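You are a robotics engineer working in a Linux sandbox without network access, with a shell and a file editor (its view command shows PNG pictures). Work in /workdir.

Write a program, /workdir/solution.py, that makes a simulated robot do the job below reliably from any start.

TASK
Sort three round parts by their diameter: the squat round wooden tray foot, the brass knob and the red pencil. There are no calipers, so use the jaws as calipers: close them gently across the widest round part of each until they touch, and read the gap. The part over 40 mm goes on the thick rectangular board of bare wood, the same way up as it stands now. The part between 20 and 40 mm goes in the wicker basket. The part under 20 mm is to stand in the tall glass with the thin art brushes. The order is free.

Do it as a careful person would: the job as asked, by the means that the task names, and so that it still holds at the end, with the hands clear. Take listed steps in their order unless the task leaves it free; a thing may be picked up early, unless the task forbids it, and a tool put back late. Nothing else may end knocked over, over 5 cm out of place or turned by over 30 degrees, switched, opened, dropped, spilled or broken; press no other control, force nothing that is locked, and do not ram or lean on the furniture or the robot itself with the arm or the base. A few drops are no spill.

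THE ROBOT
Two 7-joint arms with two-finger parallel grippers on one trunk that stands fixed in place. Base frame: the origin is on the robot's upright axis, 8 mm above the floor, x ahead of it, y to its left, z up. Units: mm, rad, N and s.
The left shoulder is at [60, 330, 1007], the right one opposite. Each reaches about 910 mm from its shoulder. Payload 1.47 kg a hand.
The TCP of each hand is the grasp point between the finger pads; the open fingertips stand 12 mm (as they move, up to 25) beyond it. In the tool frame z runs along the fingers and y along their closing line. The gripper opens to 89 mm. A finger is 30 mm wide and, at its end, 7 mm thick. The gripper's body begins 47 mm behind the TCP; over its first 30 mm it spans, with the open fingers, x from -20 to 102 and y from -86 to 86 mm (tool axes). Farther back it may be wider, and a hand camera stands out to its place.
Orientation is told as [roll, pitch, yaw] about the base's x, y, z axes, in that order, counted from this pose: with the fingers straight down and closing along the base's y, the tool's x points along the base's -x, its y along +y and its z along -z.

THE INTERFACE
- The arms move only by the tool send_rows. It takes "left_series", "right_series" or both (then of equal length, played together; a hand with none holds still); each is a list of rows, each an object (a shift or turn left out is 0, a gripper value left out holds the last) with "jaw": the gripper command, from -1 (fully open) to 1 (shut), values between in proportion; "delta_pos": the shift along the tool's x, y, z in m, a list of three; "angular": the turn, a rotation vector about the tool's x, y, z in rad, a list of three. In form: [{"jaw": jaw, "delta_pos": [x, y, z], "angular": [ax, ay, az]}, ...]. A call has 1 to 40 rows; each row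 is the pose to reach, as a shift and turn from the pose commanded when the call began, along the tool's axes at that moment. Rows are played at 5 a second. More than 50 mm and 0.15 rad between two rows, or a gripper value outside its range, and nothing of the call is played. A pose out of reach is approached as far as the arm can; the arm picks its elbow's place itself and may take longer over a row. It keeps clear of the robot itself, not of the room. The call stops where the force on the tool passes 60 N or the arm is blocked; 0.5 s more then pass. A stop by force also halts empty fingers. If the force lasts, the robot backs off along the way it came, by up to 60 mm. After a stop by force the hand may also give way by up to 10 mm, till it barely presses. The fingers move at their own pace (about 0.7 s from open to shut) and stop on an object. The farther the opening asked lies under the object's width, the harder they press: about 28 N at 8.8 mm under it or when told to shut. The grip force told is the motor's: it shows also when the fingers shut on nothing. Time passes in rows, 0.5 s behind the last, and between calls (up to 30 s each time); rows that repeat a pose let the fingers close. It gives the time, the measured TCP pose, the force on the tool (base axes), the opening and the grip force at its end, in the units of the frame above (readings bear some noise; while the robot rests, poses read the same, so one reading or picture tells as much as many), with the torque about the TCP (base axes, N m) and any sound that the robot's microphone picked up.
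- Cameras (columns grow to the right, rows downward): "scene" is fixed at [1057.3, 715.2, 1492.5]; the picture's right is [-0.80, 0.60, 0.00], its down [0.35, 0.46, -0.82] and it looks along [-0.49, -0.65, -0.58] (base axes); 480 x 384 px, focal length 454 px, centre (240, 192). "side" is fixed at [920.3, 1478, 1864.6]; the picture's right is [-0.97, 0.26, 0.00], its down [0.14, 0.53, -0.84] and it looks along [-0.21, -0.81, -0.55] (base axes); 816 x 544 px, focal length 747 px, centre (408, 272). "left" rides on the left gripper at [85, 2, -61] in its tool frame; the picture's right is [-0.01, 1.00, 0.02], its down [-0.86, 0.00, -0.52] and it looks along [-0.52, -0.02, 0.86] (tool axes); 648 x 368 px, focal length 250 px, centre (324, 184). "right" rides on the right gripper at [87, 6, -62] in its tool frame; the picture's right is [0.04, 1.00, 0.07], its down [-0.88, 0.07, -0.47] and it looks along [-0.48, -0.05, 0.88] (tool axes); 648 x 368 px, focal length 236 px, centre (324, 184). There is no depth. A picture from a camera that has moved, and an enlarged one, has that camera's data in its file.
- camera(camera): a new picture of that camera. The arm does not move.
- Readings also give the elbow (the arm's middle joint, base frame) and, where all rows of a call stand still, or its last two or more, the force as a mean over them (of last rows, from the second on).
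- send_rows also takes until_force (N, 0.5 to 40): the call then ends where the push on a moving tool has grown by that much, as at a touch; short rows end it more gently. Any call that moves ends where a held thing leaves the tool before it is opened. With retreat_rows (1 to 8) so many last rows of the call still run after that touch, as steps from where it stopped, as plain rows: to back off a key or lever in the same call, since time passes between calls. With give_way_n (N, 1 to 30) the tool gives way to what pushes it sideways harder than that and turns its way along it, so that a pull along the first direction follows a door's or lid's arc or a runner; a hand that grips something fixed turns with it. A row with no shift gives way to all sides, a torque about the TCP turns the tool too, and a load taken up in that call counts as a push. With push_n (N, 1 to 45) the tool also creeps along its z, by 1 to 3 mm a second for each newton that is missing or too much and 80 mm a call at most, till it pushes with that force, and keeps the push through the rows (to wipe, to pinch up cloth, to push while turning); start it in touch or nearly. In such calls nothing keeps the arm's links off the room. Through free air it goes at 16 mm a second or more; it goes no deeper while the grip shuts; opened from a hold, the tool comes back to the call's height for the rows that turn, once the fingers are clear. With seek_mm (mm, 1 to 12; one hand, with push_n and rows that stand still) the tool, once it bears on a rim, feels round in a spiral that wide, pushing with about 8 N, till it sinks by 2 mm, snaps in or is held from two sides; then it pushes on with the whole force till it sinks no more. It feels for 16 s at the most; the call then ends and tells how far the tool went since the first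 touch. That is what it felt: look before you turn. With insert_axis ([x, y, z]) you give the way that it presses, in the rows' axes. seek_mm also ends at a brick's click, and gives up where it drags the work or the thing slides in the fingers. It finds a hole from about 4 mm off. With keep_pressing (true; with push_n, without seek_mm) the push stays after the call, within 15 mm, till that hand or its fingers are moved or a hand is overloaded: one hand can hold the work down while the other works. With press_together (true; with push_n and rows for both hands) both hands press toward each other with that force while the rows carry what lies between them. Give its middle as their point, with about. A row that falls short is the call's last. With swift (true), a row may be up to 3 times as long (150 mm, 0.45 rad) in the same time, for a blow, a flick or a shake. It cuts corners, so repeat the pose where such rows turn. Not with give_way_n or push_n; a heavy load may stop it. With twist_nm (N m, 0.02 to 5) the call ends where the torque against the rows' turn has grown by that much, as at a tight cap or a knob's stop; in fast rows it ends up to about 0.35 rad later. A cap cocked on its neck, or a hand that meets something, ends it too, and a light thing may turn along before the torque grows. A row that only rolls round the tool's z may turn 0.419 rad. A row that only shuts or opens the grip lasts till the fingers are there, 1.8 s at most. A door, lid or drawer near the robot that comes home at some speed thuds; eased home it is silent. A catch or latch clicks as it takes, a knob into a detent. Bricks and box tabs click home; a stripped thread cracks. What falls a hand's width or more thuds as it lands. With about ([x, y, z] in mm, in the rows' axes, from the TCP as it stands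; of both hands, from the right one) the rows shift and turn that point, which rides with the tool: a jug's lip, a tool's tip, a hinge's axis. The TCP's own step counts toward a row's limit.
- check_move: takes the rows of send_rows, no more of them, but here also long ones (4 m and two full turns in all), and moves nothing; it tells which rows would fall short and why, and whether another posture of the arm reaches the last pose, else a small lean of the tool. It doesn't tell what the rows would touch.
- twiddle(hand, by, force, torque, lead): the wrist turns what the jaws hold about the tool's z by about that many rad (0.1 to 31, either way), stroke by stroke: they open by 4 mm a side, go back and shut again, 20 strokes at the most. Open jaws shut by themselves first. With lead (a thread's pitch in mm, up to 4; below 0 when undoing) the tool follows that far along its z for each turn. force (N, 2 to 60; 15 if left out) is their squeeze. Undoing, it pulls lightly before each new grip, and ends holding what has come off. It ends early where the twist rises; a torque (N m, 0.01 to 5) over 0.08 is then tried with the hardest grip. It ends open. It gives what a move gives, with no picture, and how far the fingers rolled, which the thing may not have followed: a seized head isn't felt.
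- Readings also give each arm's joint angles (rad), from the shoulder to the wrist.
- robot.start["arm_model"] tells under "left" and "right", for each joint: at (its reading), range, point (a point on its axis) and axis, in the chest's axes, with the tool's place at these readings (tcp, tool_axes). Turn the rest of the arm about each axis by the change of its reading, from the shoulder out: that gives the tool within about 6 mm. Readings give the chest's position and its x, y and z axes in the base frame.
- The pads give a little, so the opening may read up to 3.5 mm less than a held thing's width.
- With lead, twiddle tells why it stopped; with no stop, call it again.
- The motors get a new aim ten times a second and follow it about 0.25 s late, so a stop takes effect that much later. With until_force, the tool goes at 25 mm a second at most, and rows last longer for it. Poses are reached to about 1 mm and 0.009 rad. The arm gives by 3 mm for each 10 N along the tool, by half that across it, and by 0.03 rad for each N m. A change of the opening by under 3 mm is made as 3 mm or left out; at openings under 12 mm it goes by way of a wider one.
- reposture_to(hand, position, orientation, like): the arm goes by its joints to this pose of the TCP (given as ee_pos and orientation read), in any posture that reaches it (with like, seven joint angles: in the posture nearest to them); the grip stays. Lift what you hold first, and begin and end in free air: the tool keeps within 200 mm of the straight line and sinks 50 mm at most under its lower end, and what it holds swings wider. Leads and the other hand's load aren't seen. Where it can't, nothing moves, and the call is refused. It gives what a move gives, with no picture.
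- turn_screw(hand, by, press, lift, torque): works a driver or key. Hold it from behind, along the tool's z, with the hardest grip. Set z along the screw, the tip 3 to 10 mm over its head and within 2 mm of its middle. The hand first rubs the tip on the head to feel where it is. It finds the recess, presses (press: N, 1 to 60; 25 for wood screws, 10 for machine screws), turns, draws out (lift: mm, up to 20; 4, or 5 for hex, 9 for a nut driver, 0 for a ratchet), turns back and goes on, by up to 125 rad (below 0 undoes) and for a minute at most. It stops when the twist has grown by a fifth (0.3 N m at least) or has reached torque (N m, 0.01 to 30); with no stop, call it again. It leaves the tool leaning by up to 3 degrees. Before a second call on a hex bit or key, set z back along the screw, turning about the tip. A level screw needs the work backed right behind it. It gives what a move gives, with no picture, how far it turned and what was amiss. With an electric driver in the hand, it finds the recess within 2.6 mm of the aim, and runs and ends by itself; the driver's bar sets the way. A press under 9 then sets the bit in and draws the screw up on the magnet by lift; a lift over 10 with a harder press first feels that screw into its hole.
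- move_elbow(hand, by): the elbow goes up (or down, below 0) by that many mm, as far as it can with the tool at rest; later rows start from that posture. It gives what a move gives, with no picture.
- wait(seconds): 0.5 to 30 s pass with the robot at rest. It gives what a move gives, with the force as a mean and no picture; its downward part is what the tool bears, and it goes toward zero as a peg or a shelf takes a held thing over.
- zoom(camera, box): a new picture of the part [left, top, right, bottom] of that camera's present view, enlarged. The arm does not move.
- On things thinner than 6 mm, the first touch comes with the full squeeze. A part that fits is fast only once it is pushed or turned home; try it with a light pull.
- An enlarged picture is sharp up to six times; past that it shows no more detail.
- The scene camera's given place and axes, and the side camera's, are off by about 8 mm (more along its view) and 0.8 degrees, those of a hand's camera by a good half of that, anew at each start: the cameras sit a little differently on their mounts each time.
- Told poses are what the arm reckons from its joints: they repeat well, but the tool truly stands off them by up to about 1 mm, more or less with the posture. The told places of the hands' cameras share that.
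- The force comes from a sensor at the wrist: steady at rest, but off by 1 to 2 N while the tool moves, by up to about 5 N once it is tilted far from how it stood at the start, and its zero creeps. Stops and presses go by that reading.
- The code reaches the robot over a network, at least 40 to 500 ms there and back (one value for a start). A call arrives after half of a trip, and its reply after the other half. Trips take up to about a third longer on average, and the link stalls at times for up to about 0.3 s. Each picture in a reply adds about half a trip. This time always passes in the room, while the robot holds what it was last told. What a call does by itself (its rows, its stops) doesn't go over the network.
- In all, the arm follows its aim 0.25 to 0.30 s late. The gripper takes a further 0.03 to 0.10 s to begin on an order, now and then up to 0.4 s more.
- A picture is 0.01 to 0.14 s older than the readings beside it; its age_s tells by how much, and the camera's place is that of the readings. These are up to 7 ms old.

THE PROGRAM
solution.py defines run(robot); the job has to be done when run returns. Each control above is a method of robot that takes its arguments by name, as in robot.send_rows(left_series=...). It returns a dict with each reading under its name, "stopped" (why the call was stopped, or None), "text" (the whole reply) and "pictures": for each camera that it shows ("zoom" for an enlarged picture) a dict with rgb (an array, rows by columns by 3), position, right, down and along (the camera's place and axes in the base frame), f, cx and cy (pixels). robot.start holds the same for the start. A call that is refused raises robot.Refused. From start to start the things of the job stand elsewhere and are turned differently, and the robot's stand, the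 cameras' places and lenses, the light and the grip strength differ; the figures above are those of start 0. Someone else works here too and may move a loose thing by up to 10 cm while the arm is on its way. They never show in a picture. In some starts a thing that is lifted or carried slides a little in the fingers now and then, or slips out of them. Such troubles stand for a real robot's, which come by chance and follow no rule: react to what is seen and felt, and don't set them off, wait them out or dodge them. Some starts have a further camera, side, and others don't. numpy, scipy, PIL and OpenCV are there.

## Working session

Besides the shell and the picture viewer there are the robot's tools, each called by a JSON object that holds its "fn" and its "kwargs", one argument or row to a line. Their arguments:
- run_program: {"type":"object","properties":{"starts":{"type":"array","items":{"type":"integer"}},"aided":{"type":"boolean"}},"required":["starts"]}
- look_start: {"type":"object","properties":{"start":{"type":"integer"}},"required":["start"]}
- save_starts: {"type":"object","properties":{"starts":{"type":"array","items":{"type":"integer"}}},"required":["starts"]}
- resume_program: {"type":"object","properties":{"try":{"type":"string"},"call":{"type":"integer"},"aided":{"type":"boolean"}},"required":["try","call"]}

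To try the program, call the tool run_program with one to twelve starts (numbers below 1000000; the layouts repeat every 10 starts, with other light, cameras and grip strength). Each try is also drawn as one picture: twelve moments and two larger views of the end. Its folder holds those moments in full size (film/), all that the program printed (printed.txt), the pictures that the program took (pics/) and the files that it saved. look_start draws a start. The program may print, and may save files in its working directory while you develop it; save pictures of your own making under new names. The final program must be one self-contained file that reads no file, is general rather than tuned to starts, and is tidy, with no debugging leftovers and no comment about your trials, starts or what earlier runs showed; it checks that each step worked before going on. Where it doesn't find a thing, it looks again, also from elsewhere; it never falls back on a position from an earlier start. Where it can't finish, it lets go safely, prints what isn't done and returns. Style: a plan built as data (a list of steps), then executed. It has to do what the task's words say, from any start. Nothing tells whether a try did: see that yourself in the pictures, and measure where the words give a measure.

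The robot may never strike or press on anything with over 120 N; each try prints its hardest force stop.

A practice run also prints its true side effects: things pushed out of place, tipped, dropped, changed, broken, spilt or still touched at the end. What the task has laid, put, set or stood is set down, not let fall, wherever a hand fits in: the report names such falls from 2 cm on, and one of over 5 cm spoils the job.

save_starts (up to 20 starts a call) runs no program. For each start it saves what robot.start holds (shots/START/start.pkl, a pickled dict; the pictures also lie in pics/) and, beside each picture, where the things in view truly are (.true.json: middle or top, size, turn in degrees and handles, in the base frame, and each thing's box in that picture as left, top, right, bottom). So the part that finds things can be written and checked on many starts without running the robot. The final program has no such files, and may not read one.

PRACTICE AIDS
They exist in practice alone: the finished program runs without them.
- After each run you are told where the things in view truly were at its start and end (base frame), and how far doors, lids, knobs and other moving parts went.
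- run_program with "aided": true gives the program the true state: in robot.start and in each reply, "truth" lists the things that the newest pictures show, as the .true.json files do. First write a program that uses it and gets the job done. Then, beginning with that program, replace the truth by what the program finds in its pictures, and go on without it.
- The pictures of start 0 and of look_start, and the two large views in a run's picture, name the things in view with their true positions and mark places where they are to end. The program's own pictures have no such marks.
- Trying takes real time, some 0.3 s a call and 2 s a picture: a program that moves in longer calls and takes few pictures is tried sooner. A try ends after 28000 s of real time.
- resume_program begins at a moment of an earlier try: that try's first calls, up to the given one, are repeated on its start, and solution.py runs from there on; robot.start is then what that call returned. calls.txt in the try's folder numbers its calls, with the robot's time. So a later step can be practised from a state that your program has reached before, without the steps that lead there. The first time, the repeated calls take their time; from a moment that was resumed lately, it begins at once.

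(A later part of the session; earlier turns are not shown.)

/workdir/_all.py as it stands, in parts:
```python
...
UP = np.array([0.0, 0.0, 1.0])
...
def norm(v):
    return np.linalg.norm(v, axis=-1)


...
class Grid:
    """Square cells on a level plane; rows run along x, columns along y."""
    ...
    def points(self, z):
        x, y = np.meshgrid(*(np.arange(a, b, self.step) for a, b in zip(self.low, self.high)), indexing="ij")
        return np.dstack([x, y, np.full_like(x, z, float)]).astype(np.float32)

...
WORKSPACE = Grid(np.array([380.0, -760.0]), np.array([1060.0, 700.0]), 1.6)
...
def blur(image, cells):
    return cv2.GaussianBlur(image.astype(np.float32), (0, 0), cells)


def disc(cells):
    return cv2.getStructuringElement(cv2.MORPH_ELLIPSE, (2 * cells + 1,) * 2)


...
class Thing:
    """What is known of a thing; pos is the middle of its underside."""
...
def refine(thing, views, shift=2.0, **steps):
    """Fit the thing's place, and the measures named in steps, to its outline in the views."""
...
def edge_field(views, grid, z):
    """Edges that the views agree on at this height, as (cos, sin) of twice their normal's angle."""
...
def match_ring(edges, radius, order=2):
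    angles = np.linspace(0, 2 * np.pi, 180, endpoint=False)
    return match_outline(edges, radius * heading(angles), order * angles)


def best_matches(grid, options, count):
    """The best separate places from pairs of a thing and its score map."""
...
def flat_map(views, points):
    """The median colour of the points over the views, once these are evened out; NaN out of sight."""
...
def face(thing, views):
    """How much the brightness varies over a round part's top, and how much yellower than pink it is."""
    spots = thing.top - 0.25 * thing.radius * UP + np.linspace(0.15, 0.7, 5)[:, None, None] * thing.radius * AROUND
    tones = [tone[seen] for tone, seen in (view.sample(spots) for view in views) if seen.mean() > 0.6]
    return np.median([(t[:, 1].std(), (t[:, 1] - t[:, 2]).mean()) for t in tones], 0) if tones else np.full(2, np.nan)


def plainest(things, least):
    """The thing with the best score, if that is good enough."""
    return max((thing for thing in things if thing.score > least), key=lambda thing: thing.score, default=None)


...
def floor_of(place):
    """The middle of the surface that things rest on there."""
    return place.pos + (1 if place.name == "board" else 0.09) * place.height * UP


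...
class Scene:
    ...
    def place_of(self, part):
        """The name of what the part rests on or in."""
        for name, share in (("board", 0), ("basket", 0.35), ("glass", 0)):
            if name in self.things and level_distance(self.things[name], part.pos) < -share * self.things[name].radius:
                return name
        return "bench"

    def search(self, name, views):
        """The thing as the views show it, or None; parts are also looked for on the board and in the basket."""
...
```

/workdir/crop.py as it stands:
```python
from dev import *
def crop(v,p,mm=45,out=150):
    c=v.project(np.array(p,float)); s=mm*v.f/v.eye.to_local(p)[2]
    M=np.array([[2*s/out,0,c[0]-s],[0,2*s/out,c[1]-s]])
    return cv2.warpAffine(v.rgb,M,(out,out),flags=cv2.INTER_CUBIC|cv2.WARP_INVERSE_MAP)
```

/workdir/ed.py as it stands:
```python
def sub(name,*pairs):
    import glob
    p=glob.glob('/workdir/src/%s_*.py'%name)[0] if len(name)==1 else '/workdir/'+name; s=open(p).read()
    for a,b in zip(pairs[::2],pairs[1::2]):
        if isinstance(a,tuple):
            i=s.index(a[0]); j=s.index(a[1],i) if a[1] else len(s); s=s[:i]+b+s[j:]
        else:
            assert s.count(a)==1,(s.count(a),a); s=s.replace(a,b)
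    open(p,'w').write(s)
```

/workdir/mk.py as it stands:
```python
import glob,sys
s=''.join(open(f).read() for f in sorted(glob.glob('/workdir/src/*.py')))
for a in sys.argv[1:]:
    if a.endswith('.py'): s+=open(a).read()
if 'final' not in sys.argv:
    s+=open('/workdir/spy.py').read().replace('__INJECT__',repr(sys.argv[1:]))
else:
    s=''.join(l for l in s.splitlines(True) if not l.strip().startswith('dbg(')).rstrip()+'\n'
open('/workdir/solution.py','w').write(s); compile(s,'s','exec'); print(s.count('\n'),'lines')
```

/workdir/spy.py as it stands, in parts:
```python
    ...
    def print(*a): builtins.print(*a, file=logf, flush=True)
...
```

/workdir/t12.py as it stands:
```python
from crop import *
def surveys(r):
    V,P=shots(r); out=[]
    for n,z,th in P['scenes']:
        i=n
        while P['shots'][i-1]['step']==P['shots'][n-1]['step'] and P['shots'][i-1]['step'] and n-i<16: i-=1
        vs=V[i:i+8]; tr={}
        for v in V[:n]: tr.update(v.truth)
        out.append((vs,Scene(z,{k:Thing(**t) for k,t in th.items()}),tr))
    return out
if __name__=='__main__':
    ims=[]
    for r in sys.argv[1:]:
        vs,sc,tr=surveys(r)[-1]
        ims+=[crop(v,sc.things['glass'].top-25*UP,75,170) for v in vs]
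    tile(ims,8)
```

View /workdir/v/a.png

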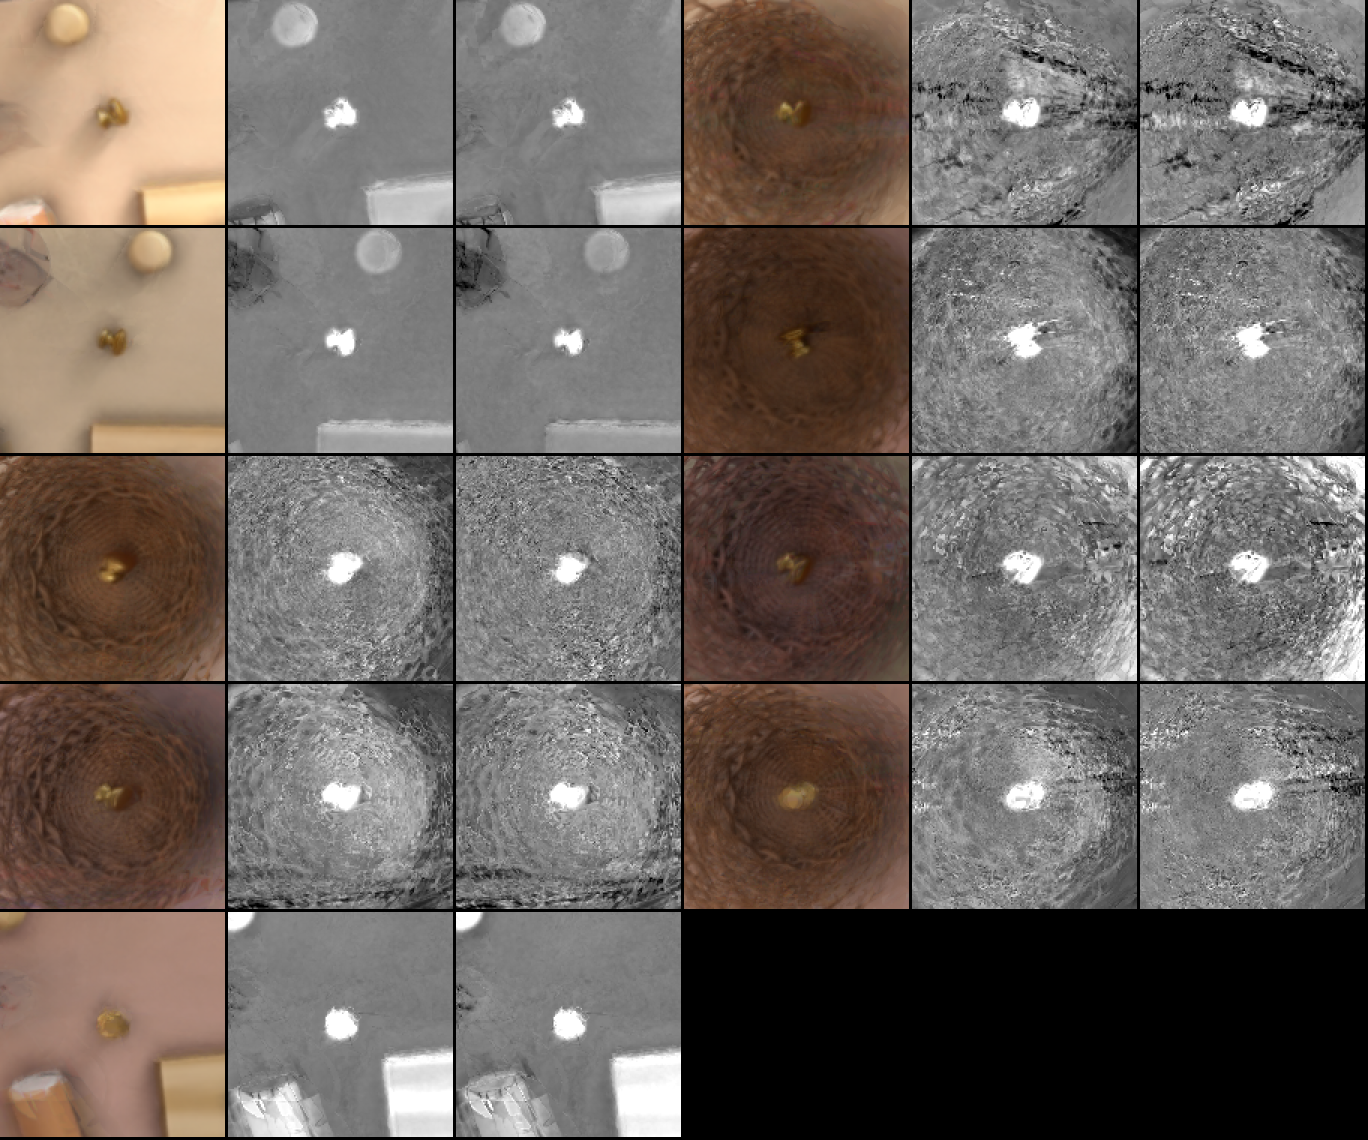

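```bash
cd /workdir && cat > t18.py <<'EOF'
from t12 import *
def blobs(views, grid, z, n=3):
    tone = flat_map(views, grid.points(z + 15))
    yellow = np.nan_to_num(tone @ [-0.5, 1.5, -1], nan=0).astype(np.float32)
    yellow = blur(yellow, 1)
    spots = cv2.morphologyEx(yellow, cv2.MORPH_TOPHAT, disc(12))
    spots = blur(cv2.morphologyEx(spots, cv2.MORPH_OPEN, disc(4)), 4)
    return best_matches(grid, [(Thing("knob", z * UP, 16, 26), spots)], n)
def blobs2(views, grid, z, n=3):
    tone = flat_map(views, grid.points(z + 15))
    yellow = blur(np.nan_to_num(tone @ [-0.5, 1.5, -1], nan=1), 2)
    around = disc(17) - np.pad(disc(15), 2)
    spots = cv2.filter2D(yellow, -1, disc(9) / disc(9).sum()) - cv2.dilate(yellow, around)
    return best_matches(grid, [(Thing("knob", z * UP, 16, 26), spots)], n)
if __name__=='__main__':
  for r in sorted(d.split('/')[-1] for pat in sys.argv[1:] for d in glob.glob('runs/'+pat)):
    for idx,(vs,sc,tr) in enumerate(surveys(r)):
        p=np.array(tr['knob']['centre'],float)
        line='%s %d tilt %3s'%(r,idx,tr['knob'].get('tilt',0))
        for f in (blobs,blobs2):
            found=[t for t in f(vs,WORKSPACE,sc.z,5) if sc.place_of(t)=='bench']
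            for pl in ('board','basket'):
                if pl in sc.things:
                    fl=floor_of(sc.things[pl]); found+=[t for t in f(vs,Grid.around(fl,120,1.6),fl[2]) if sc.place_of(t)==pl]
            tru=[t for t in found if norm((t.pos-p)[:2])<20]; fal=sorted([t for t in found if norm((t.pos-p)[:2])>=20],key=lambda t:-t.score)
            line+=' | '+(' true %.2f err %.1f %s'%(tru[0].score,norm((tru[0].pos-p)[:2]),sc.place_of(tru[0])[:3]) if tru else ' MISSED ')+' false %.2f %s'%(fal[0].score,fal[0].pos[:2].round())
        print(line,flush=True)
EOF
(python t18.py '012_*' '011_start4[0-4]' > /tmp/a.txt &  python t18.py '011_start4[5-9]' '009_start3[0-3]' > /tmp/b.txt; wait); cat /tmp/a.txt /tmp/b.txt
```

```text
011_start40 0 tilt   0 |  true 0.31 err 0.9 ben false 0.15 [951. 430.] |  true 0.28 err 0.9 ben false 0.11 [380.   8.]
011_start40 1 tilt   0 |  true 0.31 err 0.9 ben false 0.14 [954. 435.] |  true 0.29 err 0.9 ben false 0.34 [380.  10.]
011_start40 2 tilt   0 |  true 0.29 err 1.3 bas false 0.14 [942. 419.] |  true 0.27 err 2.7 bas false 0.15 [382.   8.]
011_start40 3 tilt   0 |  true 0.29 err 1.2 bas false 0.14 [436. 397.] |  true 0.26 err 3.5 bas false 0.38 [380.  11.]
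011_start40 4 tilt   0 |  true 0.30 err 1.3 bas false 0.14 [954. 435.] |  true 0.27 err 1.3 bas false 0.17 [380.   8.]
011_start41 0 tilt   0 |  true 0.32 err 1.2 ben false 0.46 [ 986. -354.] |  true 0.29 err 1.2 ben false 0.11 [380. 234.]
011_start41 1 tilt   0 |  true 0.33 err 1.2 ben false 0.44 [ 988. -355.] |  true 0.29 err 1.2 ben false 0.13 [380. 232.]
011_start41 2 tilt   0 |  true 0.41 err 5.0 bas false 0.44 [ 986. -354.] |  true 0.23 err 2.0 bas false 0.12 [382. 234.]
011_start41 3 tilt   0 |  true 0.41 err 4.0 bas false 0.43 [ 986. -354.] |  true 0.31 err 2.4 bas false 0.11 [380. 234.]
011_start42 0 tilt   0 |  true 0.30 err 2.1 ben false 0.23 [713. 618.] |  true 0.29 err 2.1 ben false 0.73 [388. 454.]
011_start42 1 tilt   0 |  true 0.30 err 2.1 ben false 0.21 [1058. -310.] |  true 0.29 err 2.1 ben false 0.51 [385. 448.]
011_start42 2 tilt   0 |  true 0.35 err 3.0 bas false 0.23 [1058. -310.] |  true 0.26 err 1.8 bas false 0.33 [388. 445.]
011_start42 3 tilt   0 |  true 0.33 err 2.9 bas false 0.24 [1058. -310.] |  true 0.29 err 2.0 bas false 0.66 [388. 446.]
011_start43 0 tilt   0 |  true 0.32 err 0.4 ben false 0.14 [978. 264.] |  true 0.32 err 0.4 ben false 0.60 [388. 555.]
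011_start43 1 tilt   0 |  true 0.30 err 0.4 ben false 0.14 [988. 573.] |  true 0.32 err 0.4 ben false 0.15 [390. 557.]
011_start43 2 tilt   0 |  true 0.33 err 0.3 bas false 0.14 [1058. -293.] |  true 0.30 err 0.3 bas false 0.04 [978. 264.]
011_start43 3 tilt   0 |  true 0.34 err 0.3 bas false 0.15 [988. 574.] |  true 0.29 err 0.3 bas false 0.29 [390. 558.]
011_start44 0 tilt   0 |  true 0.31 err 0.7 ben false 0.18 [900. 342.] |  true 0.29 err 0.7 ben false 0.75 [ 388. -760.]
011_start44 1 tilt   0 |  true 0.30 err 0.7 ben false 0.18 [902. 344.] |  true 0.28 err 1.3 ben false 0.74 [ 391. -760.]
011_start44 2 tilt 180 |  true 0.26 err 1.3 ben false 0.19 [900. 341.] |  true 0.26 err 1.3 ben false 0.71 [ 386. -760.]
011_start44 3 tilt 180 |  true 0.27 err 1.3 ben false 0.18 [900. 341.] |  true 0.27 err 1.3 ben false 0.76 [ 388. -758.]
011_start44 4 tilt 180 |  true 0.25 err 1.3 ben false 0.18 [895. 336.] |  true 0.26 err 1.3 ben false 0.76 [ 388. -758.]
011_start44 5 tilt 180 |  true 0.28 err 2.7 ben false 0.18 [900. 341.] |  true 0.27 err 1.3 ben false 0.76 [ 385. -760.]
011_start44 6 tilt 180 |  true 0.17 err 9.6 bas false 0.19 [900. 342.] |  true 0.13 err 2.6 bas false 0.74 [ 388. -758.]
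011_start44 7 tilt 180 |  true 0.17 err 9.5 bas false 0.17 [900. 342.] |  true 0.11 err 3.2 bas false 0.74 [ 396. -749.]
011_start44 8 tilt 180 |  true 0.16 err 7.6 bas false 0.19 [898. 341.] |  true 0.12 err 4.7 bas false 0.80 [ 385. -758.]
011_start44 9 tilt 180 |  true 0.13 err 6.8 bas false 0.18 [900. 342.] |  true 0.11 err 4.0 bas false 0.78 [ 386. -758.]
012_start34 0 tilt   0 |  true 0.33 err 2.1 ben false 0.27 [1020.  -99.] |  true 0.30 err 2.1 ben false 0.19 [442.  27.]
012_start34 1 tilt  79 |  true 0.20 err 4.0 ben false 0.26 [1020. -101.] |  true 0.21 err 2.6 ben false 0.04 [543.  35.]
012_start34 2 tilt  79 |  true 0.22 err 7.8 bas false 0.23 [1020. -101.] |  true 0.21 err 2.4 bas false 0.11 [439.  29.]
012_start35 0 tilt   0 |  true 0.31 err 1.0 ben false 0.18 [610. 680.] |  true 0.27 err 1.0 ben false 0.51 [ 380. -514.]
012_start35 1 tilt  79 |  true 0.23 err 3.5 ben false 0.18 [612. 686.] |  true 0.21 err 0.6 ben false 0.68 [ 380. -504.]
012_start37 0 tilt   0 |  true 0.40 err 1.8 ben false 0.22 [ 982. -165.] |  true 0.39 err 0.8 ben false 0.53 [442.  37.]
012_start37 1 tilt  80 |  true 0.27 err 2.1 ben false 0.21 [ 982. -165.] |  true 0.29 err 2.1 ben false 0.14 [615. 126.]
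012_start37 2 tilt  80 |  true 0.28 err 4.0 bas false 0.19 [ 980. -165.] |  true 0.23 err 2.4 bas false 0.14 [615. 125.]
012_start38 0 tilt   0 |  true 0.32 err 1.2 ben false 0.20 [1023. -194.] |  true 0.29 err 1.2 ben false 0.10 [655.  48.]
012_start38 1 tilt  80 |  true 0.18 err 4.2 ben false 0.22 [1022. -192.] |  true 0.18 err 1.0 ben false 0.11 [655.  50.]
012_start38 2 tilt  80 |  true 0.24 err 0.7 bas false 0.21 [1022. -192.] |  true 0.17 err 2.9 bas false 0.10 [655.  48.]
012_start41 0 tilt   0 |  true 0.32 err 1.2 ben false 0.48 [ 988. -355.] |  true 0.29 err 1.2 ben false 0.07 [1055.  474.]
012_start41 1 tilt  79 |  true 0.15 err 5.9 ben false 0.46 [ 990. -357.] |  true 0.15 err 2.5 ben false 0.06 [380. 229.]
012_start41 2 tilt  79 |  true 0.18 err 4.2 bas false 0.43 [ 988. -355.] |  true 0.22 err 5.3 bas false 0.07 [380. 232.]
012_start49 0 tilt   0 |  true 0.35 err 2.3 ben false 0.28 [1012. -334.] |  true 0.31 err 0.8 ben false 0.11 [735.  51.]
012_start49 1 tilt  80 |  true 0.26 err 3.4 ben false 0.29 [1010. -334.] |  true 0.26 err 0.6 ben false 0.11 [735.  51.]
012_start49 2 tilt  80 |  true 0.22 err 2.0 bas false 0.32 [1012. -334.] |  true 0.18 err 2.7 bas false 0.12 [735.  50.]
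009_start30 0 tilt   0 |  true 0.15 err 2.2 ben false 0.21 [1046.  -93.] |  true 0.13 err 3.1 ben false 0.07 [679. 688.]
009_start30 1 tilt   0 |  true 0.15 err 2.4 ben false 0.22 [1046.  -91.] |  true 0.13 err 2.4 ben false 0.06 [681. 683.]
009_start30 2 tilt   0 |  true 0.25 err 2.8 bas false 0.23 [1044.  -91.] |  true 0.21 err 1.7 bas false 0.03 [679. 685.]
009_start30 3 tilt   0 |  true 0.25 err 0.8 bas false 0.22 [1044.  -91.] |  true 0.21 err 2.5 bas false 0.09 [690. 686.]
009_start31 0 tilt   0 |  true 0.30 err 0.4 ben false 0.35 [ 980. -349.] |  true 0.28 err 1.5 ben false 0.53 [380. 472.]
009_start31 1 tilt   0 |  true 0.30 err 1.5 ben false 0.33 [ 983. -352.] |  true 0.28 err 1.5 ben false 0.37 [380. 472.]
009_start31 2 tilt   0 |  true 0.32 err 4.3 bas false 0.34 [ 980. -349.] |  true 0.17 err 3.2 bas false 0.58 [383. 469.]
009_start31 3 tilt   0 |  true 0.31 err 3.2 bas false 0.35 [ 982. -350.] |  true 0.15 err 3.5 bas false 0.59 [380. -42.]
009_start31 4 tilt   0 |  true 0.32 err 4.7 bas false 0.33 [ 983. -350.] |  true 0.19 err 3.3 bas false 0.56 [382. 470.]
009_start31 5 tilt   0 |  true 0.33 err 2.7 bas false 0.34 [ 982. -349.] |  true 0.18 err 2.2 bas false 0.60 [383. 469.]
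009_start32 0 tilt   0 |  true 0.22 err 3.7 ben false 0.27 [481. 365.] |  true 0.16 err 2.2 ben false 0.25 [380. 654.]
009_start32 1 tilt   0 |  true 0.21 err 2.2 ben false 0.29 [481. 363.] |  true 0.16 err 2.2 ben false 0.17 [394.  -8.]
009_start32 2 tilt   0 |  true 0.24 err 4.0 bas false 0.28 [481. 365.] |  true 0.16 err 1.2 bas false 0.12 [382. 462.]
009_start32 3 tilt   0 |  true 0.24 err 5.3 bas false 0.28 [481. 363.] |  true 0.15 err 2.1 bas false 0.10 [474. 368.]
009_start33 0 tilt   0 |  true 0.14 err 0.4 ben false 0.22 [1058. -293.] |  true 0.13 err 1.2 ben false 0.77 [380. 491.]
009_start33 1 tilt   0 |  MISSED  false 0.24 [1058. -293.] |  true 0.13 err 0.4 ben false 0.66 [398.   5.]
009_start33 2 tilt   0 |  true 0.27 err 2.1 bas false 0.23 [1058. -293.] |  true 0.22 err 1.4 bas false 0.67 [380. 490.]
009_start33 3 tilt   0 |  true 0.27 err 2.0 bas false 0.24 [1058. -293.] |  true 0.21 err 1.7 bas false 0.62 [380. 490.]
011_start45 0 tilt   0 |  true 0.44 err 1.0 ben false 0.15 [ 980. -267.] |  true 0.41 err 1.0 ben false 0.31 [380.  16.]
011_start45 1 tilt   0 |  true 0.43 err 1.0 ben false 0.15 [922. 142.] |  true 0.40 err 0.6 ben false 0.51 [380.  14.]
011_start45 2 tilt   0 |  true 0.30 err 0.8 bas false 0.15 [ 982. -269.] |  true 0.29 err 2.2 bas false 0.10 [1058.  154.]
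011_start45 3 tilt   0 |  true 0.30 err 3.1 bas false 0.15 [ 980. -269.] |  true 0.30 err 3.1 bas false 0.32 [380.  13.]
011_start46 0 tilt   0 |  true 0.32 err 0.0 ben false 0.24 [1002. -275.] |  true 0.29 err 0.0 ben false 0.86 [380. 522.]
011_start46 1 tilt   0 |  true 0.32 err 0.0 ben false 0.26 [1004. -277.] |  true 0.29 err 0.0 ben false 0.39 [380. 523.]
011_start46 2 tilt   0 |  true 0.32 err 1.6 ben false 0.25 [1002. -275.] |  true 0.30 err 1.8 ben false 0.36 [380. 520.]
011_start46 3 tilt   0 |  true 0.32 err 2.1 ben false 0.24 [1004. -275.] |  true 0.30 err 0.2 ben false 0.85 [380. 522.]
011_start46 4 tilt   0 |  true 0.34 err 1.6 ben false 0.26 [1004. -277.] |  true 0.30 err 1.6 ben false 0.74 [380. 525.]
011_start46 5 tilt   0 |  true 0.22 err 4.4 bas false 0.23 [1004. -277.] |  true 0.15 err 3.1 bas false 0.50 [380. 520.]
011_start47 0 tilt   0 |  true 0.28 err 1.8 ben false 0.17 [1058. -181.] |  true 0.25 err 1.8 ben false 0.33 [390. -27.]
011_start47 1 tilt   0 |  true 0.27 err 1.8 ben false 0.16 [1058. -181.] |  true 0.25 err 2.9 ben false 0.05 [454. -46.]
011_start47 2 tilt   0 |  true 0.24 err 1.7 bas false 0.17 [1058. -181.] |  true 0.25 err 0.2 bas false 0.04 [1058. -118.]
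011_start47 3 tilt   0 |  true 0.24 err 0.8 bas false 0.16 [1058. -182.] |  true 0.25 err 0.8 bas false 0.13 [450. -50.]
011_start47 4 tilt   0 |  true 0.23 err 1.8 bas false 0.18 [1058. -182.] |  true 0.24 err 1.8 bas false 0.05 [452. -46.]
011_start48 0 tilt   0 |  true 0.26 err 0.4 ben false 0.13 [1026. -192.] |  true 0.25 err 0.4 ben false 0.37 [ 393. -506.]
011_start48 1 tilt   0 |  true 0.26 err 0.4 ben false 0.17 [1028. -192.] |  true 0.24 err 0.4 ben false 0.28 [ 390. -509.]
011_start48 2 tilt   0 |  true 0.38 err 2.6 bas false 0.15 [1030. -195.] |  true 0.34 err 1.8 bas false 0.33 [380. -94.]
011_start48 3 tilt   0 |  true 0.39 err 2.1 bas false 0.16 [1028. -192.] |  true 0.32 err 1.1 bas false 0.14 [ 391. -506.]
011_start49 0 tilt   0 |  true 0.34 err 2.3 ben false 0.27 [1010. -334.] |  true 0.31 err 0.8 ben false 0.10 [735.  50.]
011_start49 1 tilt   0 |  true 0.33 err 2.3 ben false 0.29 [1010. -334.] |  true 0.31 err 0.8 ben false 0.05 [ 441. -752.]
011_start49 2 tilt   0 |  true 0.21 err 2.3 bas false 0.30 [1012. -334.] |  true 0.16 err 2.2 bas false 0.06 [ 442. -750.]
011_start49 3 tilt   0 |  true 0.20 err 1.6 bas false 0.30 [1010. -334.] |  true 0.16 err 1.9 bas false 0.04 [ 439. -754.]
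```

```bash
cd /workdir && cat > t18.py <<'EOF'
from t12 import *
def mk(a,b,sg,pen):
  def blobs2(views, grid, z, n=3):
    key=(id(views),grid.low[0],grid.low[1],z)
    if key not in C: C[key]=flat_map(views, grid.points(z + 15))
    yellow = blur(C[key] @ [-0.5, 1.5, -1], sg)
    around = disc(b) - np.pad(disc(a), b-a)
    spots = cv2.filter2D(np.nan_to_num(yellow,nan=-1), -1, disc(8) / disc(8).sum()) - cv2.dilate(np.nan_to_num(yellow,nan=1), around)
    return best_matches(grid, [(Thing("knob", z * UP, 16, 26), spots)], n)
  return blobs2
if __name__=='__main__':
  for r in sorted(d.split('/')[-1] for pat in sys.argv[1:] for d in glob.glob('runs/'+pat)):
    for idx,(vs,sc,tr) in enumerate(surveys(r)):
        C={}
        if r[:3]!='012' and idx not in (0,2,6,9): continue
        p=np.array(tr['knob']['centre'],float)
        line='%s %d %3s'%(r[1:3]+r[-2:],idx,tr['knob'].get('tilt',0))
        for f in (mk(12,14,1.5,0),mk(13,15,2,0)):
            found=[t for t in f(vs,WORKSPACE,sc.z,5) if sc.place_of(t)=='bench']
            for pl in ('board','basket'):
                if pl in sc.things:
                    fl=floor_of(sc.things[pl]); found+=[t for t in f(vs,Grid.around(fl,120,1.6),fl[2]) if sc.place_of(t)==pl]
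            tru=[t for t in found if norm((t.pos-p)[:2])<20]; fal=sorted([t for t in found if norm((t.pos-p)[:2])>=20],key=lambda t:-t.score)
            line+=' |'+(' T %.2f e%.0f %s'%(tru[0].score,norm((tru[0].pos-p)[:2]),sc.place_of(tru[0])[:3]) if tru else ' MISSED ')+' F %.2f %s'%(fal[0].score,'foot' if norm((fal[0].pos-tr['foot']['centre'])[:2])<20 else '%d,%d'%tuple(fal[0].pos[:2]))
        print(line,flush=True)
EOF
(python t18.py '012_*' '011_start4[0-4]' > /tmp/a.txt &  python t18.py '011_start4[5-9]' '009_start3[0-3]' > /tmp/b.txt; wait); cat /tmp/a.txt /tmp/b.txt
```

```text
1140 0   0 | T 0.29 e1 ben F 0.05 380,460 | T 0.30 e1 ben F 0.04 380,460
1140 2   0 | T 0.22 e3 bas F 0.04 384,464 | T 0.24 e3 bas F 0.04 383,462
1141 0   0 | T 0.27 e0 ben F 0.08 380,233 | T 0.28 e0 ben F 0.09 380,233
1141 2   0 | T 0.18 e2 bas F 0.09 1056,473 | T 0.20 e1 bas F 0.09 381,233
1142 0   0 | T 0.30 e2 ben F 0.11 716,617 | T 0.31 e2 ben F 0.12 716,617
1142 2   0 | T 0.23 e1 bas F 0.09 1055,-313 | T 0.26 e1 bas F 0.08 1056,-312
1143 0   0 | T 0.31 e0 ben F 0.04 634,630 | T 0.32 e0 ben F 0.05 634,628
1143 2   0 | T 0.19 e1 bas F 0.03 980,262 | T 0.25 e0 bas F 0.04 978,265
1144 0   0 | T 0.26 e1 ben F 0.04 994,614 | T 0.28 e1 ben F 0.05 foot
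1144 2 180 | T 0.23 e1 ben F 0.04 994,616 | T 0.26 e1 ben F 0.07 foot
1144 6 180 | T 0.06 e2 bas F 0.06 992,616 | T 0.10 e2 bas F 0.05 994,614
1144 9 180 | T 0.04 e1 bas F 0.06 994,612 | T 0.08 e1 bas F 0.05 996,611
1234 0   0 | T 0.27 e2 ben F 0.04 669,699 | T 0.29 e2 ben F 0.04 440,401
1234 1  79 | T 0.18 e2 ben F 0.04 440,401 | T 0.20 e2 ben F 0.05 442,401
1234 2  79 | T 0.17 e3 bas F 0.03 440,401 | T 0.20 e3 bas F 0.03 440,401
1235 0   0 | T 0.29 e2 ben F 0.02 927,136 | T 0.29 e2 ben F 0.02 927,137
1235 1  79 | T 0.24 e1 ben F 0.02 927,137 | T 0.23 e1 ben F 0.02 927,139
1237 0   0 | T 0.35 e1 ben F 0.05 1058,-120 | T 0.37 e1 ben F 0.07 foot
1237 1  80 | T 0.25 e2 ben F 0.03 1058,-120 | T 0.28 e2 ben F 0.07 foot
1237 2  80 | T 0.19 e1 bas F 0.05 1058,-120 | T 0.22 e1 bas F 0.06 foot
1238 0   0 | T 0.29 e2 ben F 0.06 773,694 | T 0.30 e2 ben F 0.06 773,696
1238 1  80 | T 0.19 e1 ben F 0.02 775,696 | T 0.19 e1 ben F 0.04 foot
1238 2  80 | T 0.12 e3 bas F 0.04 775,694 | T 0.15 e3 bas F 0.04 foot
1241 0   0 | T 0.26 e0 ben F 0.06 1050,475 | T 0.28 e0 ben F 0.07 1053,475
1241 1  79 | T 0.14 e1 ben F 0.07 381,228 | T 0.15 e3 ben F 0.06 381,228
1241 2  79 | T 0.13 e4 bas F 0.07 383,228 | T 0.17 e4 bas F 0.07 381,230
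1249 0   0 | T 0.29 e1 ben F 0.03 708,-651 | T 0.30 e1 ben F 0.05 foot
1249 1  80 | T 0.24 e1 ben F 0.04 725,699 | T 0.26 e1 ben F 0.04 foot
1249 2  80 | T 0.13 e3 bas F 0.05 735,-643 | T 0.16 e1 bas F 0.06 foot
0930 0   0 | T 0.14 e2 ben F 0.09 685,684 | T 0.14 e3 ben F 0.08 687,684
0930 2   0 | T 0.18 e2 bas F 0.03 685,683 | T 0.20 e1 bas F 0.04 685,683
0931 0   0 | T 0.25 e0 ben F 0.05 631,508 | T 0.27 e0 ben F 0.06 631,507
0931 2   0 | T 0.10 e1 bas F 0.03 631,508 | T 0.13 e2 bas F 0.05 631,507
0932 0   0 | T 0.18 e2 ben F 0.07 477,366 | T 0.18 e2 ben F 0.10 476,366
0932 2   0 | T 0.15 e3 bas F 0.07 447,688 | T 0.15 e1 bas F 0.09 447,688
0933 0   0 | T 0.13 e2 ben F 0.05 380,440 | T 0.13 e2 ben F 0.03 389,368
0933 2   0 | T 0.17 e1 bas F 0.05 1058,-288 | T 0.19 e1 bas F 0.04 776,696
1145 0   0 | T 0.42 e1 ben F 0.02 495,-217 | T 0.42 e1 ben F 0.05 foot
1145 2   0 | T 0.23 e2 bas F 0.04 1056,155 | T 0.27 e2 bas F 0.06 1058,155
1146 0   0 | T 0.26 e2 ben F 0.01 692,478 | T 0.28 e2 ben F 0.04 foot
1146 2   0 | T 0.28 e0 ben F 0.03 604,488 | T 0.29 e0 ben F 0.02 546,460
1147 0   0 | T 0.21 e2 ben F 0.04 1056,-120 | T 0.24 e2 ben F 0.05 1056,-120
1147 2   0 | T 0.15 e0 bas F 0.05 1058,-116 | T 0.19 e2 bas F 0.05 1058,-118
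1148 0   0 | T 0.25 e0 ben F 0.04 607,678 | T 0.25 e0 ben F 0.04 610,676
1148 2   0 | T 0.24 e2 bas F 0.04 936,248 | T 0.29 e2 bas F 0.04 935,251
1149 0   0 | T 0.29 e1 ben F 0.03 708,-651 | T 0.30 e1 ben F 0.05 foot
1149 2   0 | T 0.13 e1 bas F 0.04 743,-638 | T 0.15 e2 bas F 0.04 730,694
```

```bash
cd /workdir && python - <<'EOF'
from ed import sub
sub('d',('def find_knob(','def find_board'),'''def yellow_spots(views, grid, z):
    """Spots of the knob's size that are yellower than all that is round them."""
    yellow = blur(flat_map(views, grid.points(z + 15)) @ [-0.5, 1.5, -1], 2)
    middle = cv2.filter2D(np.nan_to_num(yellow, nan=-1), -1, disc(8) / disc(8).sum())
    around = cv2.dilate(np.nan_to_num(yellow, nan=1), disc(15) - np.pad(disc(13), 2))
    return best_matches(grid, [(Thing("knob", z * UP, 16, 26), middle - around)], 3)


def find_knob(views, grid, z):
    """Glossy and yellow: with a round head where it stands, a mere spot where it has tumbled."""
    def brass(things):
        return (t for t in things if 11 < t.radius < 20 and (face(t, views) > (0.1, 0.22)).all())

    edges = edge_field(views, grid, z + 20)
    options = ((Thing("knob", z * UP, r, 27), match_ring(edges, r / grid.step)) for r in (13, 14.5, 16, 17.5))
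    found = (refine(thing, views, radius=1, height=2) for thing in best_matches(grid, options, 5))
    return plainest(brass(found), 0.3) or plainest(brass(yellow_spots(views, grid, z)), 0.07)


''')
EOF
cat > t19.py <<'EOF'
from t12 import *
for r in sorted(d.split('/')[-1] for pat in sys.argv[1:] for d in glob.glob('runs/'+pat)):
    for idx,(vs,sc,tr) in enumerate(surveys(r)):
        if not tr['knob'].get('tilt',0) and idx not in (0,2): continue
        p=np.array(tr['knob']['centre'],float)
        k=sc.search('knob',vs)
        fal=[t for t in yellow_spots(vs,WORKSPACE,sc.z) if norm((t.pos-p)[:2])>20 and t.score>0.05]
        print(r[1:3]+r[-2:],idx,tr['knob'].get('tilt',0),k and 's%.2f e%.1f r%.1f h%.0f %s %s'%(k.score,norm((k.pos-p)[:2]),k.radius,k.height,sc.place_of(k),face(k,vs)),*['| F %.2f %s'%(t.score,face(t,vs)) for t in fal],flush=True)
EOF
(python t19.py '012_*' '011_start4[0-4]' > /tmp/a.txt &  python t19.py '011_start4[5-9]' '009_start3[0-9]' > /tmp/b.txt; wait); cat /tmp/a.txt /tmp/b.txt
```

```text
1140 0 0 s0.62 e0.9 r16.0 h28 bench [0.2 0.5]
1140 2 0 s0.52 e1.8 r12.1 h29 basket [0.23 0.49]
1141 0 0 s0.49 e2.4 r15.2 h32 bench [0.12 0.59] | F 0.09 [ 0.02 -0.06]
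1141 2 0 s0.49 e1.6 r14.7 h30 basket [0.15 0.53] | F 0.09 [ 0.04 -0.03] | F 0.09 [ 0.07 -0.08]
1142 0 0 s0.57 e2.1 r16.0 h26 bench [0.2  0.61] | F 0.12 [ 0.02 -0.01] | F 0.09 [ 0.08 -0.24]
1142 2 0 s0.45 e1.2 r13.7 h27 basket [0.28 0.59] | F 0.08 [ 0.06 -0.07] | F 0.07 [0.09 0.28]
1143 0 0 s0.56 e1.3 r16.3 h28 bench [0.17 0.57]
1143 2 0 s0.42 e1.4 r13.5 h29 basket [0.24 0.56]
1144 0 0 s0.60 e1.3 r16.7 h26 bench [0.16 0.47] | F 0.05 [0.04 0.28]
1144 2 180 None | F 0.07 [0.04 0.26]
1144 3 180 None | F 0.06 [0.04 0.26]
1144 4 180 None
1144 5 180 None | F 0.06 [0.02 0.05]
1144 6 180 s0.10 e1.9 r16.0 h26 basket [0.19 0.48] | F 0.05 [0.02 0.04]
1144 7 180 s0.09 e1.7 r16.0 h26 basket [0.19 0.48]
1144 8 180 s0.10 e1.9 r16.0 h26 basket [0.2  0.48]
1144 9 180 s0.08 e1.0 r16.0 h26 basket [0.19 0.47]
1234 0 0 s0.53 e1.3 r16.4 h27 bench [0.17 0.59]
1234 1 79 s0.20 e2.2 r16.0 h26 bench [0.24 0.48]
1234 2 79 s0.20 e3.0 r16.0 h26 basket [0.27 0.59]
1235 0 0 s0.59 e0.2 r15.6 h26 bench [0.17 0.56]
1235 1 79 s0.23 e0.6 r16.0 h26 bench [0.23 0.6 ]
1237 0 0 s0.57 e0.9 r16.6 h29 bench [0.19 0.6 ] | F 0.07 [0.05 0.33]
1237 1 80 s0.28 e2.1 r16.0 h26 bench [0.3  0.52] | F 0.07 [0.05 0.33]
1237 2 80 s0.30 e1.6 r17.1 h27 basket [0.29 0.57] | F 0.06 [0.05 0.33]
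1238 0 0 s0.56 e1.7 r15.4 h27 bench [0.15 0.6 ] | F 0.06 [0.07 0.24]
1238 1 80 s0.19 e1.0 r16.0 h26 bench [0.23 0.44]
1238 2 80 s0.15 e2.9 r16.0 h26 basket [0.28 0.55]
1241 0 0 s0.51 e2.3 r15.3 h32 bench [0.12 0.58] | F 0.07 [ 0.04 -0.08] | F 0.05 [ 0.02 -0.06]
1241 1 79 s0.15 e3.3 r16.0 h26 bench [0.23 0.53] | F 0.06 [ 0.02 -0.06] | F 0.05 [ 0.05 -0.08]
1241 2 79 s0.17 e3.9 r16.0 h26 basket [0.25 0.47] | F 0.07 [ 0.03 -0.07]
1249 0 0 s0.59 e1.7 r15.8 h27 bench [0.18 0.41]
1249 1 80 s0.26 e0.6 r16.0 h26 bench [0.24 0.4 ]
1249 2 80 s0.34 e55.5 r12.7 h28 basket [0.19 0.22] | F 0.06 [0.02 0.2 ]
0930 0 0 s0.58 e0.1 r15.4 h28 bench [0.19 0.46] | F 0.08 [0.03 0.04]
0930 2 0 s0.47 e1.8 r12.6 h29 basket [0.23 0.52]
0931 0 0 s0.59 e2.0 r17.7 h27 bench [0.15 0.57] | F 0.06 [0.02 0.02]
0931 2 0 s0.50 e1.0 r14.6 h28 basket [0.19 0.62] | F 0.05 [0.02 0.01]
0932 0 0 s0.56 e1.3 r16.4 h25 bench [0.15 0.55] | F 0.10 [0.08 0.21] | F 0.08 [0.14 0.33]
0932 2 0 s0.46 e0.1 r13.1 h25 basket [0.21 0.57] | F 0.09 [0.04 0.25] | F 0.08 [0.09 0.41]
0933 0 0 s0.52 e0.1 r15.2 h28 bench [0.24 0.38]
0933 2 0 s0.42 e1.3 r13.7 h26 basket [0.26 0.37]
0934 0 0 s0.54 e1.0 r16.4 h27 bench [0.18 0.59]
0934 2 0 s0.48 e1.6 r14.1 h28 basket [0.23 0.6 ]
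0935 0 0 s0.58 e0.2 r15.7 h26 bench [0.17 0.56]
0935 2 0 s0.48 e2.8 r13.5 h27 basket [0.23 0.49]
0936 0 0 s0.60 e0.5 r15.8 h27 bench [0.16 0.66] | F 0.06 [0.05 0.24]
0936 2 0 s0.64 e0.9 r16.0 h27 bench [0.19 0.7 ]
0937 0 0 s0.57 e1.1 r16.7 h29 bench [0.19 0.6 ] | F 0.07 [0.05 0.32]
0937 2 0 s0.45 e1.3 r14.2 h30 basket [0.25 0.64] | F 0.07 [0.05 0.33]
0938 0 0 s0.56 e2.0 r15.4 h27 bench [0.15 0.6 ] | F 0.07 [0.06 0.25]
0938 2 0 s0.49 e5.0 r12.8 h27 basket [0.21 0.53] | F 0.06 [0.05 0.38]
0939 0 0 s0.52 e2.5 r13.7 h29 bench [0.18 0.52] | F 0.10 [0.05 0.17]
0939 2 0 s0.41 e1.3 r13.0 h27 basket [0.27 0.52] | F 0.09 [0.05 0.16] | F 0.06 [ 0.02 -0.04]
1145 0 0 s0.51 e1.5 r15.5 h25 bench [0.18 0.69]
1145 2 0 s0.48 e1.7 r13.8 h26 basket [0.24 0.63] | F 0.06 [0.02 0.26]
1146 0 0 s0.54 e0.1 r15.8 h28 bench [0.17 0.45]
1146 2 0 s0.48 e1.8 r14.0 h30 bench [0.17 0.45]
1147 0 0 s0.63 e0.4 r17.3 h29 bench [0.2  0.61] | F 0.05 [ 0.08 -0.41]
1147 2 0 s0.49 e1.8 r13.5 h29 basket [0.23 0.58] | F 0.05 [ 0.09 -0.4 ]
1148 0 0 s0.51 e2.5 r13.6 h28 bench [0.2  0.57]
1148 2 0 s0.43 e1.5 r12.8 h28 basket [0.26 0.57]
1149 0 0 s0.58 e1.9 r15.8 h27 bench [0.18 0.41]
1149 2 0 s0.43 e2.4 r12.5 h25 basket [0.23 0.42]
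```

```bash
cd /workdir && python - <<'EOF'
from ed import sub
sub('d','''    return plainest(brass(found), 0.3) or plainest(brass(yellow_spots(views, grid, z)), 0.07)
''','''    if standing := plainest(brass(found), 0.3):
        return standing
    spots = yellow_spots(views, grid, z)
    return plainest(spots, 0.16) or plainest(brass(spots), 0.07)
''')
sub('h','ROUNDS = 6','ROUNDS = 8')
EOF
python t19.py '011_start44' && python mk.py
```

```text
1144 0 0 s0.60 e1.3 r16.7 h26 bench [0.16 0.47] | F 0.05 [0.04 0.28]
1144 2 180 s0.26 e1.3 r16.0 h26 bench [0.07 0.46] | F 0.07 [0.04 0.26]
1144 3 180 s0.26 e1.3 r16.0 h26 bench [0.07 0.46] | F 0.06 [0.04 0.26]
1144 4 180 s0.25 e1.3 r16.0 h26 bench [0.07 0.46]
1144 5 180 s0.26 e1.3 r16.0 h26 bench [0.07 0.46] | F 0.06 [0.02 0.05]
1144 6 180 s0.10 e1.9 r16.0 h26 basket [0.19 0.48] | F 0.05 [0.02 0.04]
1144 7 180 s0.09 e1.7 r16.0 h26 basket [0.19 0.48]
1144 8 180 s0.10 e1.9 r16.0 h26 basket [0.2  0.48]
1144 9 180 s0.08 e1.0 r16.0 h26 basket [0.19 0.47]
1539 lines
```

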